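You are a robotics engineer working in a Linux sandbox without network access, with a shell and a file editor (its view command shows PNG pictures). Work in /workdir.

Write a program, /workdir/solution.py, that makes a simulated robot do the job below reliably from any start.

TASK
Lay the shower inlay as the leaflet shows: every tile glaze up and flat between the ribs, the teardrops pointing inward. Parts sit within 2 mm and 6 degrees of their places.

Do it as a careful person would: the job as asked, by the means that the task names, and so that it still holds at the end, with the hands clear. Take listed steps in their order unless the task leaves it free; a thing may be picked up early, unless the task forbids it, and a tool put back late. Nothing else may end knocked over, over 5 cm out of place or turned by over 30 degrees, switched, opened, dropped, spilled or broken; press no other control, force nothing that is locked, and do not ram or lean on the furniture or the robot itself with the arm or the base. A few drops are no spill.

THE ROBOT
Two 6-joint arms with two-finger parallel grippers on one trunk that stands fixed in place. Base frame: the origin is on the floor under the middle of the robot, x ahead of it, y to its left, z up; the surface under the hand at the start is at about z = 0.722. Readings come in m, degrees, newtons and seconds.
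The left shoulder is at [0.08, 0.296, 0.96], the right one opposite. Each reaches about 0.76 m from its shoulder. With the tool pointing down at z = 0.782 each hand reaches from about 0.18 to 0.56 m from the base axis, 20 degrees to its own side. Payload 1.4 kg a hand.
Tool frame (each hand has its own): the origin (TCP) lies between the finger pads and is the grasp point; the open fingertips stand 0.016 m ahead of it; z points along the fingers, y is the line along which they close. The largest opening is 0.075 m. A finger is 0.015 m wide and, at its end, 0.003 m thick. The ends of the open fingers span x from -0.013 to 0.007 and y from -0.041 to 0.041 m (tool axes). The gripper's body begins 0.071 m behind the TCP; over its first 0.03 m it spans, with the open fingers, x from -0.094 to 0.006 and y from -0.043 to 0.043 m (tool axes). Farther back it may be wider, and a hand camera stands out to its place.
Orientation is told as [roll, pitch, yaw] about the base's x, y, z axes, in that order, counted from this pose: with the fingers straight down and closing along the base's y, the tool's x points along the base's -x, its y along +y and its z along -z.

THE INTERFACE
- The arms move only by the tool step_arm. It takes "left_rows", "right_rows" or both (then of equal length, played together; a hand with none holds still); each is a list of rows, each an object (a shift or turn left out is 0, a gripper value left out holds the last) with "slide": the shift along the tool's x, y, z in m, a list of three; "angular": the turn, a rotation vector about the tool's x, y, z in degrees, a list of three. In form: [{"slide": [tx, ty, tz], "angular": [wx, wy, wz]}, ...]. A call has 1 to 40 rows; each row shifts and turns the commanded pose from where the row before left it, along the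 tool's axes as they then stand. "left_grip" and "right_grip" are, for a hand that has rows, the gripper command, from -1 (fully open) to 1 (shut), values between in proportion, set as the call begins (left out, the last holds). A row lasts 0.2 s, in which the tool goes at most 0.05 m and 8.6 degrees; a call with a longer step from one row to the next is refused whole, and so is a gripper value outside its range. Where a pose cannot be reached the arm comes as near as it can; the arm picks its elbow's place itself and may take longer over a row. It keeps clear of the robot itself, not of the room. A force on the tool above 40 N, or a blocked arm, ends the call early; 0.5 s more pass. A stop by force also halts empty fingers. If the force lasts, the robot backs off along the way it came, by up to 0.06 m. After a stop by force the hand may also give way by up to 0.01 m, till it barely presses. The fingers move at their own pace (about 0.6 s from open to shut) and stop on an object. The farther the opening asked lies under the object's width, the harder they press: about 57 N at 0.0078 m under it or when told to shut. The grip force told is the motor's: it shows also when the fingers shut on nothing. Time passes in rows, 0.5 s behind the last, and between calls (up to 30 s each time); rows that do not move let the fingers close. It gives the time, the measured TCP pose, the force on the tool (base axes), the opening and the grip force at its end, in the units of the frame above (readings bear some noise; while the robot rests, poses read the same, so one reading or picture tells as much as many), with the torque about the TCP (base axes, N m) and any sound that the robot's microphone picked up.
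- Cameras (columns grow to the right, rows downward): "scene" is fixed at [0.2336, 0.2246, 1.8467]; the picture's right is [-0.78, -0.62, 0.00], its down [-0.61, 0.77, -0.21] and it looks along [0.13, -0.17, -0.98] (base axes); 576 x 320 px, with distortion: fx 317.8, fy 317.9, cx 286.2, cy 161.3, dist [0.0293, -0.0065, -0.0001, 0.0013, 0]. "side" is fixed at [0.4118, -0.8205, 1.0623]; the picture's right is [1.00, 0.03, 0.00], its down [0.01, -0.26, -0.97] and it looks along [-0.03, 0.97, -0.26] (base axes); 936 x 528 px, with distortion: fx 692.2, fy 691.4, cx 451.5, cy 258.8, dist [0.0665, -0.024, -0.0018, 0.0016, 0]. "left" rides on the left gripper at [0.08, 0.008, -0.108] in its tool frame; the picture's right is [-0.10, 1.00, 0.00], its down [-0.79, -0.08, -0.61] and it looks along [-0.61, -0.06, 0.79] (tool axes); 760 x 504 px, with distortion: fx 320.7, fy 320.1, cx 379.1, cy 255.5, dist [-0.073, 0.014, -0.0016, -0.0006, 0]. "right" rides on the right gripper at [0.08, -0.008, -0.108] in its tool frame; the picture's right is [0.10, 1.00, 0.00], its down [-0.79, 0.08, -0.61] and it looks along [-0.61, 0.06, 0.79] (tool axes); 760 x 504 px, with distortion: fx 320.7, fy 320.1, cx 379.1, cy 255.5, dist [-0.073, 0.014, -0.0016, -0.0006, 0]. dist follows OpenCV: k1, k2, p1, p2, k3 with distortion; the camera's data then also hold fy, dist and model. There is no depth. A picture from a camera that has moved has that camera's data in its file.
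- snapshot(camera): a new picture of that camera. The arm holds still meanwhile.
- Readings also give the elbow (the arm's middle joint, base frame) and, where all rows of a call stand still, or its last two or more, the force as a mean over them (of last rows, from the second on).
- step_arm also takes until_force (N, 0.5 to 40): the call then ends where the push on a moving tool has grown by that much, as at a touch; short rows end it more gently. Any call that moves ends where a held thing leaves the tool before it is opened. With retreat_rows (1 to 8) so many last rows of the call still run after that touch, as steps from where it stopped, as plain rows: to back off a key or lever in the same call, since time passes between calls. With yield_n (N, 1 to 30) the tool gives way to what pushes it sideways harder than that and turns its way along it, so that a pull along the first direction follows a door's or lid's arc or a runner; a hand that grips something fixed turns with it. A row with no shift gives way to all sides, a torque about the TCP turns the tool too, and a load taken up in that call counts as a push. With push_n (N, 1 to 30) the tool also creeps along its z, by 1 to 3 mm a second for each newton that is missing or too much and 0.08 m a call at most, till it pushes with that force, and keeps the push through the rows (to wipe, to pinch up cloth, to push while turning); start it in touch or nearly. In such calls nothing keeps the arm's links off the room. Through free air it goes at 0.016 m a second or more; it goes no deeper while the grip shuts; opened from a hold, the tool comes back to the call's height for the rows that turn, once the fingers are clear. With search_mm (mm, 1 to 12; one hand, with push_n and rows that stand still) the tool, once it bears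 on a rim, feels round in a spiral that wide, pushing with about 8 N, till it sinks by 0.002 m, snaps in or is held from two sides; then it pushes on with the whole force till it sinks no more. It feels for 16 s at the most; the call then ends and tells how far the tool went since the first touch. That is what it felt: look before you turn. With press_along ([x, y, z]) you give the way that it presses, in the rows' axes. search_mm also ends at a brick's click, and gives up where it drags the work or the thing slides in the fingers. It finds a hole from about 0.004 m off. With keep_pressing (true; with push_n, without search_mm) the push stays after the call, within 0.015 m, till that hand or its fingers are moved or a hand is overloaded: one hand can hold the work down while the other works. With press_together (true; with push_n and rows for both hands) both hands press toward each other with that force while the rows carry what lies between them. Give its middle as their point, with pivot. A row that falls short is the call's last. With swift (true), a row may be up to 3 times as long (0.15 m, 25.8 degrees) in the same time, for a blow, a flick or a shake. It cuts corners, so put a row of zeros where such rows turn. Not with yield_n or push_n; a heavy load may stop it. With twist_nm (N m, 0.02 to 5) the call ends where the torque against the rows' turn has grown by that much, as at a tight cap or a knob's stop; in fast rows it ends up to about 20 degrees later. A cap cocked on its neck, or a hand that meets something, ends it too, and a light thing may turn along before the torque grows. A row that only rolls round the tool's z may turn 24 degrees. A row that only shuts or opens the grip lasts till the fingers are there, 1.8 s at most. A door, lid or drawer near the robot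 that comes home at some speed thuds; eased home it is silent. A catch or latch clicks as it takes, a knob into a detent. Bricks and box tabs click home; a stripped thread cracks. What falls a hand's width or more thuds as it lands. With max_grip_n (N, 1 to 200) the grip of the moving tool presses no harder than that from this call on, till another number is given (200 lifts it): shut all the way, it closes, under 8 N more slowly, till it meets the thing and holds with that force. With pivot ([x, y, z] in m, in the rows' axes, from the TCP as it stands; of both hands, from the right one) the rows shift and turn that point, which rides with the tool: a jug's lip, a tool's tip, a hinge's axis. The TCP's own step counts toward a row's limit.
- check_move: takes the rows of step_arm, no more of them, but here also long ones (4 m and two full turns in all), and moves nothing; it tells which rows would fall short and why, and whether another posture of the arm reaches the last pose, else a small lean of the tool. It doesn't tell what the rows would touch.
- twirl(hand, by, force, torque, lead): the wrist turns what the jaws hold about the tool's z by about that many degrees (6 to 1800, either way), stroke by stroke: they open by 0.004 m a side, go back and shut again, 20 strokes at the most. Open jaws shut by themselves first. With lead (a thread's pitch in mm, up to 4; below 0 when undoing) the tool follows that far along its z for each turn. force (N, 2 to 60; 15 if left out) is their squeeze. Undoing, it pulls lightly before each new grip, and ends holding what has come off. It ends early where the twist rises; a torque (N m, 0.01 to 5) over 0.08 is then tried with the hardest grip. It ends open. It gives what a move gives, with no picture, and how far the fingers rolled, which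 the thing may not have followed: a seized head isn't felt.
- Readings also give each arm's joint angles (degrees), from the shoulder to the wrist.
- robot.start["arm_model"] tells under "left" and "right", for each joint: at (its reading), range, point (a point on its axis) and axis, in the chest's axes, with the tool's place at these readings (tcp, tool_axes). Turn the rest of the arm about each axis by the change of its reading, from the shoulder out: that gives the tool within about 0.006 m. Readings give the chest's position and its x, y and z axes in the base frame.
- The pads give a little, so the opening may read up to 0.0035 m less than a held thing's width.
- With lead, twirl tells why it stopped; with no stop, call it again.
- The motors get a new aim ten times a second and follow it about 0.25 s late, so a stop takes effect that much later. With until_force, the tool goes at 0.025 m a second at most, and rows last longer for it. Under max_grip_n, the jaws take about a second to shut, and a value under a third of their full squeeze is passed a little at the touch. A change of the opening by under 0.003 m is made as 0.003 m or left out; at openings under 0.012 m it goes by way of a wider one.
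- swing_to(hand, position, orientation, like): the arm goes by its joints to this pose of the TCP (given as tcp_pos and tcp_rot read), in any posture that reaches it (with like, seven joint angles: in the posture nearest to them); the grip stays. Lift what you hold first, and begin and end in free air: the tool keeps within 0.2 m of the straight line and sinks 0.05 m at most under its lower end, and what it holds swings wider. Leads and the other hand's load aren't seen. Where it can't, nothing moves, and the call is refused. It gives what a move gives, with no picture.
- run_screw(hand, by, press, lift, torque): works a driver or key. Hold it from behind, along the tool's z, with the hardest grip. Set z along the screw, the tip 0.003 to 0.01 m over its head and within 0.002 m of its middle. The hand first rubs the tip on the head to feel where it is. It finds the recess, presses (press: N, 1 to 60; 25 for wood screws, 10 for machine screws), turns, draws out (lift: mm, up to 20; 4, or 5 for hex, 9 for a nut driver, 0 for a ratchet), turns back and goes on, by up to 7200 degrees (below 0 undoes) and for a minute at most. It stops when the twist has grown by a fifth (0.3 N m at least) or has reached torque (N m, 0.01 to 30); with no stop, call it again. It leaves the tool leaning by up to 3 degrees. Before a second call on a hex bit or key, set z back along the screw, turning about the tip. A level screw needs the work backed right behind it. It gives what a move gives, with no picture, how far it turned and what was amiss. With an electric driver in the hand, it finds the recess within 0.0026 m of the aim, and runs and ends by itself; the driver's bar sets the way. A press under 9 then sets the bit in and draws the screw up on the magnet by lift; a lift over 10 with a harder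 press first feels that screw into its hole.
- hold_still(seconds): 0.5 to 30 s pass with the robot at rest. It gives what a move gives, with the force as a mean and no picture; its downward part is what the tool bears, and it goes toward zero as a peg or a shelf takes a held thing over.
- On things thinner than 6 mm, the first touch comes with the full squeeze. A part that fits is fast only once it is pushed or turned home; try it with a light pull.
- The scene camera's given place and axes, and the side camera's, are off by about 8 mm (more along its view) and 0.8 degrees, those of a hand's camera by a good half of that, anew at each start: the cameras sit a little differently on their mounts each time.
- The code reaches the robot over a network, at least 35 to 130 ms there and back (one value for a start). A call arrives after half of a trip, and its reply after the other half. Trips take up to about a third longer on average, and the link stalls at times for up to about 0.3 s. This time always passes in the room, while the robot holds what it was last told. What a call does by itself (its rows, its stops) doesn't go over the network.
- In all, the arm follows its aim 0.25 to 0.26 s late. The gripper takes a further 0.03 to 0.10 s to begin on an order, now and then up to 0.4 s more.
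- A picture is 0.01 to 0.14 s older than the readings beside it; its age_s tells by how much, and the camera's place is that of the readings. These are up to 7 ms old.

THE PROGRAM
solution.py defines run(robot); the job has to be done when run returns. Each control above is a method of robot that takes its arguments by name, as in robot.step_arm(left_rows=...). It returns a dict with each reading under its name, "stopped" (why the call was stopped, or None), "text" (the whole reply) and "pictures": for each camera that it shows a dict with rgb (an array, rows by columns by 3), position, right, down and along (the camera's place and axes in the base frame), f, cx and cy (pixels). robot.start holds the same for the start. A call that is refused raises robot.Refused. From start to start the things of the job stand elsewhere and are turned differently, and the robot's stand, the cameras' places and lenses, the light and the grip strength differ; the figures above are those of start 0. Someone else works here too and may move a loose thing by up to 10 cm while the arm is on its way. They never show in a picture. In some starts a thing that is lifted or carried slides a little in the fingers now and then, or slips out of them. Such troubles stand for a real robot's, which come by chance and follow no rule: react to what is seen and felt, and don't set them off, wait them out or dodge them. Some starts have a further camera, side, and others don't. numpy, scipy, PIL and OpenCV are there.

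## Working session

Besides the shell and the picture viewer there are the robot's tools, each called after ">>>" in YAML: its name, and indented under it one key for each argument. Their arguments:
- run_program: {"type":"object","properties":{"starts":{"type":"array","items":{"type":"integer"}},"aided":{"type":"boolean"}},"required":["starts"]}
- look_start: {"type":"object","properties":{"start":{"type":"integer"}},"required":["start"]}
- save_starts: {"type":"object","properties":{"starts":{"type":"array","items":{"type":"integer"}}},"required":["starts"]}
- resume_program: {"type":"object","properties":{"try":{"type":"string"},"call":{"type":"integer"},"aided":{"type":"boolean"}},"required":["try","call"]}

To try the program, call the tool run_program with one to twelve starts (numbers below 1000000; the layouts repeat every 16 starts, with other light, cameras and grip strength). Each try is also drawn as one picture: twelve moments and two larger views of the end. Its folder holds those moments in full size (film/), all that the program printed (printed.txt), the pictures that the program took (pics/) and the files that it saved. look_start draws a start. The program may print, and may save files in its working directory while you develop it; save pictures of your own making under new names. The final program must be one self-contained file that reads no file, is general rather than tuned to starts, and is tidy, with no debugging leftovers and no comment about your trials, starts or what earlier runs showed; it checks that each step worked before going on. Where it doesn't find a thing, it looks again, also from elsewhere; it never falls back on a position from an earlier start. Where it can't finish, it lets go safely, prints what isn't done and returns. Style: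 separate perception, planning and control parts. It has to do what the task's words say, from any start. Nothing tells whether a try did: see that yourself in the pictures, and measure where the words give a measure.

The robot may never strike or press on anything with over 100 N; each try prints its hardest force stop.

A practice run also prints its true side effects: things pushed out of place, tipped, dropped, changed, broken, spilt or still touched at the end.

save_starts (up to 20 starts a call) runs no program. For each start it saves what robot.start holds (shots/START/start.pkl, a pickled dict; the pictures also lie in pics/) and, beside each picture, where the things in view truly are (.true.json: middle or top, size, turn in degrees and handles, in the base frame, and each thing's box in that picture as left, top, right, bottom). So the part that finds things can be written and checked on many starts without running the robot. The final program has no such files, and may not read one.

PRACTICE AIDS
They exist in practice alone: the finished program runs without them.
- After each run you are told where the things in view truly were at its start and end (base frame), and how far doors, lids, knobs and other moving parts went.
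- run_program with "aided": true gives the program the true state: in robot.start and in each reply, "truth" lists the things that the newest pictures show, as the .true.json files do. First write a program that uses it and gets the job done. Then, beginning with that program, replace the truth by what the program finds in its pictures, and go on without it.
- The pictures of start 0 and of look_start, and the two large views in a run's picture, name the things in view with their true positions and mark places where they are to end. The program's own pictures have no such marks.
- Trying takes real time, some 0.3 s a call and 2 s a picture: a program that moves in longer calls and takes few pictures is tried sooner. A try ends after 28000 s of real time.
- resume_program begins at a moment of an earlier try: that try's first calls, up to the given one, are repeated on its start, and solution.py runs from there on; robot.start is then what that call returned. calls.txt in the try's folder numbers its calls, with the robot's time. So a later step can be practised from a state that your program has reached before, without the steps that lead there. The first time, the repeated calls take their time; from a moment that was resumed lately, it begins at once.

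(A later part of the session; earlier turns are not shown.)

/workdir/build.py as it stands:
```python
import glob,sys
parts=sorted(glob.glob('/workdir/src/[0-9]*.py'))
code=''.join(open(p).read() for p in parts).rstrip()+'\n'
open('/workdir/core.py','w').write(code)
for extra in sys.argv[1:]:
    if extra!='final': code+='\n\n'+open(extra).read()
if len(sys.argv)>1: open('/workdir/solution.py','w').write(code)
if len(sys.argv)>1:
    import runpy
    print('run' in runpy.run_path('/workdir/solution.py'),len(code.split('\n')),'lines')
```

```bash
cd /workdir && cp -r src src_033 && cat src/45_world.py src/40_detect.py
```

```text
# ======================================================================================
# Perception: what is known of the table
# ======================================================================================

class Slot:
    """A place in the tray, the kind of tile that the leaflet puts there, and the tile that it has.

    Its state is "empty", "unsure" (not looked at since the tile was touched), "perched" (the
    tile rests on a rib) or "seated".
    """

    def __init__(self, kind, u, v, turn=0.0):
        self.kind, self.local = kind, flat(u, v, 0, turn)
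        self.tile, self.state = None, "empty"
        self.nudges = self.failures = 0

    def may_nudge(self):
        return SHAPES[self.kind] != "strip" and self.nudges < 4

    def __str__(self):
        return "{} tile at ({:.0f}, {:.0f}) mm in the tray".format(self.kind, *self.local[:2, 3] / MM)


def leaflet_steps():
    signs = list(itertools.product((1, -1), repeat=2))
    return [
        [Slot("green", s * CHANNEL, 0, 90 * DEG) for s in (1, -1)],
        [Slot("red", 0, s * PITCH / 2) for s in (1, -1)],
        [Slot("white", 0, s * 1.5 * PITCH) for s in (1, -1)]
        + [Slot("white", s * PITCH, t * PITCH / 2) for s, t in signs],
        [Slot("blue", s * PITCH, t * 1.5 * PITCH, np.arctan2(-t, -s)) for s, t in signs],
        [Slot("black", s * PITCH / 2, t * PITCH, 45 * DEG) for s, t in signs]
        + [Slot("yellow", s * PITCH / 2, 0, 45 * DEG) for s in (1, -1)],
    ]


def share_in_view(view, tile):
    points = side_points(tile.shape, 8)[1::2].reshape(-1, 2)
    points = np.r_[points, points * 0.5]
    return face_tints(view, tile, points)[1].mean()


def sight_range(view, points):
    """The camera's distance from points, counted longer for a slanting sight."""
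    sight = view.camera()[:3, 3] - points
    return norm(sight) ** 2 / np.maximum(sight[..., 2], 0.01)


def levelled(where, height=TABLE):
    return flat(*where[:2, 3], height, angles_of(where)[0])


def surprise(forecast, covariance, found):
    change = twist_between(forecast, found)
    return change @ np.linalg.solve(covariance, change)


def overlap(one, other):
    return gap_between(one.footprint(), other.footprint()) < -3 * MM


def agree(bodies):
    """Whether a fair part of these bodies' edges was found in the picture."""
    found = sum(body.score * body.seen for body in bodies)
    return found > max(12, 0.4 * sum(body.seen for body in bodies))


class World:
    """The tray, its slots and the loose tiles, kept up to date from the hands' pictures."""

    LAID = spread(0.2, 0.5, 0.45, 0.15)
    LOOSE = spread(0.15, 2, 3, 0.15)
    ASTRAY = spread(1, 2, 2, 0.6)
    HELD = np.array([0.2 * DEG, 0.4 * DEG, 0.3 * DEG, 2 * MM, 0.3 * MM, 0.4 * MM])
    SLID = HELD * [2, 5, 1, 1.5, 1, 3]
    FRESH_STRIP = HELD * [1, 1, 1, 1, 1, 5]
    CELLS = np.array([(x, y, TABLE) for x in np.arange(0.2, 0.8, 0.04) for y in np.arange(-0.6, 0.61, 0.04)])
    MOVED = 160

    def __init__(self):
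        self.tray, self.tray_lost = None, False
        self.loose, self.mirages, self.handled = [], [], set()
        self.steps = leaflet_steps()
        self.slots = [slot for step in self.steps for slot in step]
        self.doubt = np.zeros(len(self.CELLS))

    def having(self, state):
        return [slot for slot in self.slots if slot.state == state]

    def missing(self):
        """The kinds of which fewer tiles are known than slots are left."""
        wanted = Counter(slot.kind for slot in self.having("empty"))
        return set(wanted - Counter(tile.kind for tile in self.loose))

    def stray(self):
        """The topmost of the wanted tiles that lie on the tray or on something else, or None."""
        kinds = [slot.kind for slot in self.having("empty")]
        strays = [tile for tile in self.loose if tile.kind in kinds and not tile.on_table()]
        return max(strays, key=Tile.top, default=None)

    def farthest(self):
        """The table is free of other things up to this far ahead."""
        return 0.56 if self.tray is None else self.tray.pose[0, 3] + 0.22

    def expect(self, slot):
        """Note that a tile should now sit in this slot."""
        slot.tile, slot.state = Tile(slot.kind, self.place_of(slot)), "unsure"

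    def judge(self, slot, seating):
        """Note what the pictures have shown of a slot; a tile that has been nudged is doubted less."""
        perched, turn = seating.perched(0.02 - 0.05 * slot.nudges), seating.wrong_turn()
        tile = perched or seating.seated[0]
        if seating.is_there() and not turn and (not perched or slot.may_nudge()):
            slot.tile, slot.state = tile, "perched" if perched else "seated"
            return
        slot.tile, slot.state, slot.nudges = None, "empty", 0
        slot.failures += 1
        if seating.is_there():
            self.loose.append(tile.twin(tile.pose @ flat(0, 0, 0, turn)))
        else:
            self.suspect(tile.middle(), 0.05, 5)

    def mislay(self, kind, point):
        """Note that a tile has left the fingers about here; it may have dropped into a slot."""
        self.suspect(point, 0.05, 5)
        for slot in self.having("empty"):
            if slot.kind == kind and norm(self.place_of(slot)[:2, 3] - point[:2]) < 15 * MM:
                self.expect(slot)

    def reconsider(self):
        """Note that a tile which is found nowhere may yet sit in a slot that it was brought to."""
        for slot in self.having("empty"):
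            if slot.failures and slot.kind in self.missing():
                self.expect(slot)

    def _add_stray(self, tile):
        """A tile that has only just missed a slot of its kind belongs to that slot; any other is loose."""
        for slot in self.having("empty"):
            twin = tile.twin(turned_like(tile.pose, self.place_of(slot), tile.symmetry))
            offset = invert(self.place_of(slot)) @ twin.pose
            miss = norm(offset[:2, 3]) + abs(angles_of(offset)[0]) * tile.length / 2
            reach, state = (8 * MM, "perched") if slot.may_nudge() else (1.5 * MM, "unsure")
            if slot.kind == tile.kind and miss < reach and not tile.fallen:
                slot.tile, slot.state = twin, state
                return
        self.loose.append(tile)

    def suspect(self, point, radius, weight=1.0):
        """Note that a tile may lie near this point."""
        self.doubt += weight * np.exp(-0.5 * (norm((self.CELLS - point)[:, :2]) / radius) ** 2)

    def least_known(self):
        """The point round which a missing tile most likely lies; asking again gives another."""
        nearness = np.exp(-0.5 * (norm(self.CELLS[:, None] - self.CELLS) / 0.07) ** 2)
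        self.doubt *= np.abs(self.CELLS[:, 0] - self.tray.pose[0, 3] - 0.05) < 0.21
        best = (nearness @ self.doubt).argmax()
        self.doubt *= 1 - 0.5 * nearness[best]
        return self.CELLS[best]

    def place_of(self, slot):
        return self.tray.pose @ slot.local

    def laid(self):
        return [slot.tile for slot in self.slots if slot.tile]

    def bodies(self):
        return [self.tray] + self.laid() + self.loose

    def find_tray(self, hand):
        """Find the tray wherever it lies; its first sighting sets the frame for both hands.

        The ribs repeat, so a pose's merit is the count of edge points found less those missed.
        """
        view = hand.view()
        start, covariance = view.hand, view.covariance

        def attempt(guess, reaches):
            tray = self.tray or Body(TRAY_MODEL, levelled(guess, FLOOR))
            view.hand = tray.pose @ invert(turned_like(guess, tray.pose, 2)) @ start
            view.covariance, marks = covariance, [tray] + [tile.twin() for tile in self.laid()]
            fit(view, marks, reaches=reaches)
            merit = sum(mark.seen * (2 * mark.score - 1) for mark in marks)
            return merit, start @ invert(view.hand) @ tray.pose

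        def best(guesses, reaches):
            return max((attempt(guess, reaches) for guess in guesses), key=lambda result: result[0])

        _, seen = best(guess_trays(view) + ([self.tray.pose] if self.tray else []), (12, 10, 8, 6, 4, 2.5))
        lattice = itertools.product((-PITCH, 0, PITCH), repeat=2)
        merit, seen = best([seen @ shift(u, v) for u, v in lattice], (3, 2))
        if merit < 480:
            return False
        if self.tray is None:
            self.tray = Body(TRAY_MODEL, levelled(seen, FLOOR))
            self.suspect(seen[:3, 3], 0.3)
        elif surprise(start, covariance, self.tray.pose @ invert(seen) @ start) > self.MOVED:
            self._move_tray(seen)
        attempt(seen, (3, 2))
        hand.calibration.learn(view)
        return True

    def _move_tray(self, seen):
        change = levelled(seen, FLOOR) @ invert(self.tray.pose)
        for body in [self.tray] + self.laid():
            body.pose = change @ body.pose

    def look(self, hand, search=False):
        """Take a picture, and fit the hand, its load and the loose tiles to it."""
        view = hand.view()
        twins = self._locate(view, hand, (7, 5, 3, 2))
        if not view.sure or view.surprise > self.MOVED / 4:
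            hand.wait()
            view = hand.view()
            twins = self._locate(view, hand, (7, 5, 3, 2))
        if not view.sure:
            twins = self._locate(view, hand, (16, 12, 9, 6, 4, 2.5))
        moved = view.on_tray and view.surprise > self.MOVED
        if moved:
            self._move_tray(hand.where() @ invert(view.hand) @ self.tray.pose)
            self._locate(view, hand, (7, 5, 3, 2))
        if view.sure:
            hand.calibration.learn(view)
        self.tray_lost = not view.on_tray and view.bodies[0].seen > 300
        if moved or self.tray_lost:
            raise Trouble("the tray is not where it was")
        if hand.load:
            self._follow_load(view, hand)
        for tile, twin in twins.items():
            tile.score = twin.score * view.sure * (twin.seen >= 8)
            if tile.score > 0.7 and sight_range(view, tile.middle()) < max(tile.range, 0.3):
                tile.pose = levelled(twin.pose) if tile.on_table() else twin.pose
                tile.range = sight_range(view, tile.middle())
        if search:
            self._take_in(view, twins)
        return view

    def _locate(self, view, hand, reaches):
        """Fit the hand to the known things; gives the loose tiles in view with their fitted twins."""
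        view.hand, view.covariance = forecast, covariance = hand.where(), hand.calibration.uncertainty()
        marks = [Body(TRAY_MODEL, self.tray.pose)]
        marks += [slot.tile.twin(spread=self.LAID if slot.state == "seated" else self.ASTRAY)
                  for slot in self.slots if slot.tile and share_in_view(view, slot.tile) > 0]
        twins = {tile: tile.twin(spread=self.LOOSE if tile.on_table() else self.ASTRAY)
                 for tile in self.loose if share_in_view(view, tile) > 0.2}
        view.bodies = bodies = marks + list(twins.values())
        if hand.load:
            hand.load.pose = view.hand @ hand.grip
        fit(view, bodies + [hand.load] * bool(hand.load), reaches=reaches)
        view.sure = agree(bodies)
        view.on_tray = view.sure and agree(marks)
        if not view.sure:
            view.hand, view.covariance = forecast, covariance
        view.surprise = surprise(forecast, covariance, view.hand)
        return twins

    def _follow_load(self, view, hand):
        """Measure how a tile sits in the fingers: at the first look, and again if it has slid.

        The farther it would have slid, the more plainly the picture has to show that.
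        """
        best, merit = hand.load, hand.load.score + 0.12 if hand.grip_seen else -1
        best.pose = known = view.hand @ hand.grip
        held = self.FRESH_STRIP if best.shape == "strip" and not hand.grip_seen else self.HELD
        for slide, deviation in [(0, held)] + [(slide * MM, self.SLID) for slide in (0, 4, -4, 9, -9)]:
            if merit > 0.87:
                break
            twin = self._fit_load(view, best.twin(view.hand @ shift(slide) @ hand.grip, deviation))
            jump = norm((twin.pose - known)[:3, 3]) / MM * hand.grip_seen
            score = twin.score - 0.05 * max(jump - 3.5, 0)
            if twin.seen >= 8 and score > merit:
                best, merit = twin, score + 0.12 * (deviation is held)
        slide = slide_to_end(view, best) if best.shape == "strip" else None
        if slide and abs(slide) > 2 * MM:
            twin = self._fit_load(view, best.twin(best.pose @ shift(slide), held))
            best = twin if twin.score > best.score + 0.03 else best
        hand.load.pose, hand.load.score = best.pose, best.score
        hand.grip, hand.grip_seen = invert(view.hand) @ best.pose, True

    def _fit_load(self, view, tile):
        tile.in_hand = True
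        fit(view, [tile], self.bodies(), reaches=(5, 4, 3, 2, 2, 2), hold_camera=True)
        return tile

    def _take_in(self, view, twins):
        """Drop the tiles that have left their places, and add or renew those that the view shows."""
        shows = [view.is_free(view.pixels_of(self.CELLS + [x, y, 0])) for x, y in circle(0.03, 4)]
        quality = np.clip((0.62 - sight_range(view, self.CELLS)) / 0.25, 0, 1)
        self.doubt *= 1 - 0.85 * np.all(shows, axis=0) * quality
        for tile, twin in twins.items():
            covered = tile.on_table() and (self.missing() & self.handled or self._under_stray(tile))
            if (tile.score < 0.45 and share_in_view(view, tile) > 0.7
                    and sight_range(view, tile.middle()) < 0.5 and not covered):
                self.lose(tile)
                view.bodies.remove(twin)
        for new in find_tiles(view, self.tray):
            new.pose = levelled(new.pose)
            new.range = sight_range(view, new.middle()) / max(share_in_view(view, new), 0.1)
            rivals = [tile for tile in self.loose if overlap(tile, new)]
            nearer = all(new.range < 1.2 * tile.range and tile.on_table() for tile in rivals)
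            if nearer and self._real(view, new):
                self.loose = [tile for tile in self.loose if tile not in rivals] + [new]
                view.bodies = [body for body in view.bodies if body not in map(twins.get, rivals)] + [new]
        for kind in self.missing() & self.handled if view.sure else ():
            places = [self.place_of(slot) for slot in self.having("empty") if slot.kind == kind]
            stray = find_stray(view, kind, places)
            if stray and self._real(view, stray):
                self._add_stray(stray)

    def _under_stray(self, tile):
        return any(overlap(tile, other) for other in self.loose if not other.on_table())

    def _real(self, view, tile):
        """Whether a find is not a laid tile, the tape on the table's edge or a spot found empty before."""
        top = apply(invert(view.camera()) @ tile.pose, [(0, 0, tile.height)])
        behind = first_hits(solids_of(self.laid(), view.camera()), top[:, :2] / top[:, 2:])[1] < top[:, 2]
        on_edge = tile.shape == "strip" and tile.footprint()[:, 0].max() < self.tray.pose[0, 3] - 0.12
        mirage = any(norm(tile.middle() - point) < 8 * MM for point in self.mirages)
        return not (behind[0] or on_edge or mirage)

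    def lose(self, tile):
        self.loose = [other for other in self.loose if other is not tile]
        self.suspect(tile.middle(), 0.07, 2)

    def nearest(self, tile, within):
        """The loose tile of the same kind that now lies where this one was, or None."""
        alike = [(norm(other.middle() - tile.middle()), k) for k, other in enumerate(self.loose)
                 if other.kind == tile.kind]
        return self.loose[min(alike)[1]] if alike and min(alike)[0] < within else None

    def obstacles(self, but=None):
        """Outlines and top heights of what stands on the table."""
        parts = [(TRAY_OUTLINE, RIDGE)] + [(outline, RIM) for outline in BARS + TRIANGLES]
        return ([(carry_outline(self.tray.pose, outline), FLOOR + height) for outline, height in parts]
                + [(tile.footprint(), tile.top()) for tile in self.loose + self.laid() if tile is not but])


# ======================================================================================
# Perception: finding things
# ======================================================================================

class TopView:
    """A view redrawn as seen from above on a level plane; rows run along x, columns along y."""

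    def __init__(self, view, height, step, radius=0.42):
        camera = view.camera()
        above = camera[2, 3] - height
        radius = min(radius, 2.6 * above)
        self.height, self.step, self.corner = height, step, camera[:2, 3] - radius
        line = np.arange(0, 2 * radius, step, dtype=np.float32) - np.float32(radius)
        x, y = np.meshgrid(line, line, indexing="ij")
        sight = np.stack([x, y, np.full_like(x, -above)], -1) @ camera[:3, :3].astype(np.float32)
        pixels = view.project(sight)
        self.valid = view.is_free(pixels) & (sight[..., 2] > 0.02) & (np.hypot(x, y) < radius)
        self.rgb = pick_pixels(cv2.GaussianBlur(view.rgb, (0, 0), 0.8), pixels).astype(np.float32)
        self.tints = tints(self.rgb) - view.wood

    def point(self, cell):
        return self.corner + np.asarray(cell) * self.step

    def cell(self, point):
        return (np.asarray(point)[..., :2] - self.corner) / self.step


def disc(diameter):
    return cv2.getStructuringElement(cv2.MORPH_ELLIPSE, (diameter, diameter))


def tray_stencil(yaw, scale, step):
    half, fine = int(0.17 / step), 4
    image = np.zeros(((2 * half + 1) * fine,) * 2, np.float32)
    for solid in TRAY_MODEL.solids:
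        if solid.edges:
            cells = (solid.corners @ attitude(yaw).T)[:, 1::-1] * scale / step + half + 0.5
            cv2.fillConvexPoly(image, cv2.convexHull((cells * fine).astype(np.int32)), 1.0)
    image = cv2.resize(image, None, fx=1 / fine, fy=1 / fine, interpolation=cv2.INTER_AREA)
    image = cv2.GaussianBlur(image, (0, 0), 1.0)
    return unit((image - image.mean()).ravel()).reshape(image.shape)


def guess_trays(view):
    """Likely poses of the tray, from the thin coloured lines of its ribs and rim."""
    top = TopView(view, FLOOR + RIDGE, MM)
    tones = top.rgb @ OPPONENT.T
    lines = cv2.morphologyEx(norm(tones[..., 1:]), cv2.MORPH_TOPHAT, disc(11))
    lines = np.minimum(lines, 30) * cv2.erode(top.valid.astype(np.uint8), disc(7))
    lines = cv2.resize(lines, None, fx=0.5, fy=0.5, interpolation=cv2.INTER_AREA)
    margin = int(0.17 / (2 * MM))
    lines = np.pad(cv2.GaussianBlur(lines, (0, 0), 1.0), margin)
    eye, guesses = view.camera()[:3, 3], []
    for yaw, scale in itertools.product(np.arange(-90, 90, 4.5) * DEG, (0.94, 1, 1.06)):
        match = cv2.matchTemplate(lines, tray_stencil(yaw, scale, 2 * MM), cv2.TM_CCORR)
        cell = np.array(np.unravel_index(match.argmax(), match.shape))
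        middle = eye + (np.r_[top.point(2 * cell + 0.5), FLOOR] - eye) / scale
        guesses.append((match.max(), flat(*middle, yaw)))
    return [where for _, where in sorted(guesses, key=lambda guess: -guess[0])[:4]]


def peaks(merit, floor, apart):
    best = (merit > floor) & (merit == cv2.dilate(merit, np.ones((apart, apart))))
    cells = np.argwhere(best)
    return cells[np.argsort(-merit[best])][:14]


def guess_tiles(top):
    """Shapes and rough poses of patches that have a tile's size and lie on bare wood."""
    tint = top.tints
    unlike = np.clip((norm(tint[..., :2]) - 0.08) / 0.1, 0, 1)
    unlike = np.maximum(unlike, np.clip((-tint[..., 2] - 0.7) / 0.3, 0, 1)) * top.valid

    def share(image, kernel):
        kernel = kernel.astype(np.float32) / kernel.sum()
        seen = cv2.filter2D(top.valid.astype(np.float32), -1, kernel, borderType=0)
        total = cv2.filter2D(image.astype(np.float32), -1, kernel, borderType=0)
        return total / np.maximum(seen, 1e-3), seen

    guesses = []
    for shape in ("octagon", "dot"):
        size = SIZES[shape][0]
        line = np.arange(-int(0.9 * size / top.step) - 3, int(0.9 * size / top.step) + 4) * top.step
        radius = np.hypot(*np.meshgrid(line, line))
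        ring = (radius > 0.55 * size + 4 * MM) & (radius < 0.55 * size + 12 * MM)
        inside, seen = share(unlike, radius < 0.5 * size)
        merit = (inside - share(unlike, ring)[0]) * (seen > 0.7)
        guesses += [(shape, top.point(cell), None) for cell in peaks(merit, 0.42, 13)]
    green = ((tint[..., 0] < -0.3) & (tint[..., 1] < 0.1 - 0.25 * tint[..., 0]) & top.valid)
    count, labels, stats, _ = cv2.connectedComponentsWithStats(green.astype(np.uint8))
    for label in np.flatnonzero(stats[:, cv2.CC_STAT_AREA] * top.step ** 2 > 600 * MM ** 2):
        points = top.point(np.argwhere(labels == label))
        axes = np.linalg.svd(points - points.mean(0), full_matrices=False)[2]
        low, high = np.percentile(points @ axes.T, (0.3, 99.7), axis=0)
        length, width = high - low
        if width < 24 * MM and 55 * MM < length < 250 * MM:
            guesses.append(("strip", (low + high) / 2 @ axes, np.arctan2(axes[0, 1], axes[0, 0])))
    return guesses


def face_tints(view, tile, points):
    """The tints at points of a tile's glaze, and which of these points show."""
    return view.tints_at(apply(tile.pose, np.c_[points, np.full(len(points), tile.height)]))


def circle(radius, count=48):
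    angle = np.linspace(0, 2 * np.pi, count, endpoint=False)
    return radius * np.c_[np.cos(angle), np.sin(angle)]


def glaze_kind(view, tile):
    """Which glaze a tile has, by its tint beside the wood's; glare only makes it paler."""
    points = circle(5 * MM if tile.shape == "dot" else 0.41 * tile.width) * [tile.length / tile.width, 1]
    tint, shows = face_tints(view, tile, points)
    if shows.mean() < (0.15 if tile.shape == "strip" else 0.4):
        return None
    redder, bluer, lighter = np.median(tint[shows], axis=0)
    if tile.shape == "strip":
        return "green" if redder < -0.15 and bluer < 0.18 else None
    if tile.shape == "dot":
        if bluer < -0.1 and lighter > -0.4:
            return "yellow"
        return "black" if -0.35 < redder < 0.05 and 0.08 < bluer < 0.55 and lighter < 0.1 else None
    if redder > 0.05:
        return "red"
    if bluer > 0.5 or drop_heading(view, tile) is not None:
        return "blue"
    return "white" if lighter > 0 and bluer > 0.1 and shows.mean() > 0.6 else None


def shows_floor(view, tile):
    """Whether a pocket's grey floor shows where a dot should be; glare on black glaze is bluer."""
    tint, shows = face_tints(view, tile, circle(5 * MM))
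    if tile.shape != "dot" or shows.mean() < 0.8:
        return False
    redder, bluer, lighter = np.median(tint[shows], axis=0)
    return lighter > -0.45 and 0.2 < bluer - redder < 0.33


def drop_heading(view, tile):
    """The turn from a blue tile's x to its teardrop's tip, or None where that is unclear."""
    points = np.concatenate([circle(radius) for radius in np.arange(4, 23, 2) * MM])
    tint, shows = face_tints(view, tile, points)
    if shows.mean() < 0.6:
        return None
    turns, matches = np.arange(8) * 45 * DEG, []
    for turn in turns:
        x, y = (points[shows] @ attitude(turn)[:2, :2]).T / MM
        drop = (np.hypot(x + 8.5, y) < 12) | ((x > -4) & (np.abs(y) < 0.445 * (21 - x)))
        matches.append(np.corrcoef(drop, -tint[shows, 1])[0, 1])
    second, best = np.sort(matches)[-2:]
    return turns[np.argmax(matches)] if best > max(0.7, second + 0.1) else None


def outline_yaw(view, tile):
    """The turn about the vertical at which the glaze's outline meets the strongest edges."""
    rim = side_points(tile.shape, 7, 0.4 * MM).reshape(-1, 2)
    turns = np.arange(12) / 12 * 2 * np.pi / SYMMETRY[tile.shape]
    merits = []
    for turn in turns:
        frame = tile.pose @ flat(0, 0, tile.height, turn)
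        sides = [view.pixels_of(apply(frame, np.c_[rim + side * unit(rim), 0 * rim[:, 0]]))
                 for side in (-1.2 * MM, 1.2 * MM)]
        inner, outer = pick_pixels(view.tones, np.array(sides))
        merits.append((norm(inner - outer) * view.is_free(sides[1])).sum())
    return turns[np.argmax(merits)]


def lies_on_wood(view, tile):
    """Whether enough of the tile shows, with bare wood on every side that shows."""
    rim, least = side_points(tile.shape, 10), {"dot": 0.8, "octagon": 0.5, "strip": 0.15}[tile.shape]
    if face_tints(view, tile, rim.reshape(-1, 2))[1].mean() < least:
        return False
    bare = []
    for side in rim:
        around = prism(side + 13 * MM * unit(side.mean(0)), 0, tile.height)
        tint, shows = view.tints_at(apply(tile.pose, around))
        like = (norm(tint[:, :2]) < 0.16).reshape(2, -1).any(0)[shows.reshape(2, -1).all(0)]
        bare.append(like.mean() if len(like) > 2 else 1.0)
    return min(bare[1::2]) > 0.3 if tile.shape == "strip" else np.mean(bare) > 0.4


def bareness(tint):
    """From -1 to 1: how like a tile's unglazed side a tint is."""
    return np.clip((0.065 - norm(tint[..., :2] - (-0.03, 0.11))) / 0.04, -1, 1)


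def slide_to_end(view, tile):
    """How far along its length a strip has to slide to meet its ends, or None if neither shows."""
    half, beyond = round(tile.length / 2 / MM), 7
    line = np.arange(-3 * half, 3 * half + 1) * MM
    tint, shows = face_tints(view, tile, np.c_[line, 0 * line])
    green = np.clip((np.minimum(-0.2, 0.05 - tint[:, 1]) - tint[:, 0]) / 0.05, -1, 1)
    alike = (bareness(tint) if tile.fallen else green) * shows
    window = np.pad(np.ones(2 * half + 1), beyond, constant_values=-1)
    best = np.argmax(np.correlate(alike, window, "valid"))
    covered = alike[best:best + len(window)] * window
    ends = covered[:2 * beyond].mean(), covered[-2 * beyond:].mean()
    return line[best + beyond + half] if max(ends) > 0.55 and min(ends) > -0.1 else None


def find_tiles(view, tray):
    """The tiles that lie on the table in this view."""
    top = TopView(view, TABLE + 10 * MM, 2 * MM)
    eye, tiles = view.camera()[:3, 3], []
    for shape, point, yaw in guess_tiles(top):
        height = SIZES[shape][2]
        seen_at = 0.8 * height if yaw is None else height
        point = point + (eye[:2] - point) * (seen_at - 10 * MM) / (eye[2] - TABLE - 10 * MM)
        where = flat(*point, TABLE, yaw or 0.0)
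        if (np.abs(invert(tray.pose) @ where)[:2, 3] < OUTER + 4 * MM).all():
            continue
        sample = {"strip": "green", "octagon": "white", "dot": "black"}[shape]
        tile = Tile(sample, where, spread(0.3, 10, 4, 0.3))
        fit(view, [tile], reaches=(5, 3), hold_camera=True)
        slide, turn = (0, outline_yaw(view, tile)) if yaw is None else (slide_to_end(view, tile), 0.0)
        if slide is None:
            continue
        tile.pose = tile.pose @ flat(slide, 0, 0, turn)
        fit(view, [tile], reaches=(3, 2), hold_camera=True)
        least = 0.72 if shape == "dot" else 0.86
        if tile.score < least or tile.seen < 10 or not lies_on_wood(view, tile):
            continue
        kind = glaze_kind(view, tile)
        turn = drop_heading(view, tile) if kind == "blue" else 0.0
        if kind and turn is not None:
            tiles.append(Tile(kind, tile.pose @ flat(0, 0, 0, turn)))
            tiles[-1].score = tile.score
    kept = []
    for tile in sorted(tiles, key=lambda tile: (tile.shape == "dot", -tile.score)):
        if all(gap_between(tile.footprint(), other.footprint()) > -5 * MM for other in kept):
            kept.append(tile)
    return kept
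```

```bash
cd /workdir && python build.py final && python -m pyflakes solution.py 2>&1 | head; grep -nE "open\(|pickle|truth|import os|import sys" solution.py; awk 'length>110' solution.py | wc -l; md5sum solution.py
```

```text
True 2688 lines
python3.13: No module named pyflakes
0
f57e8b2e1fb8a27069c053740e4ca907  solution.py
```

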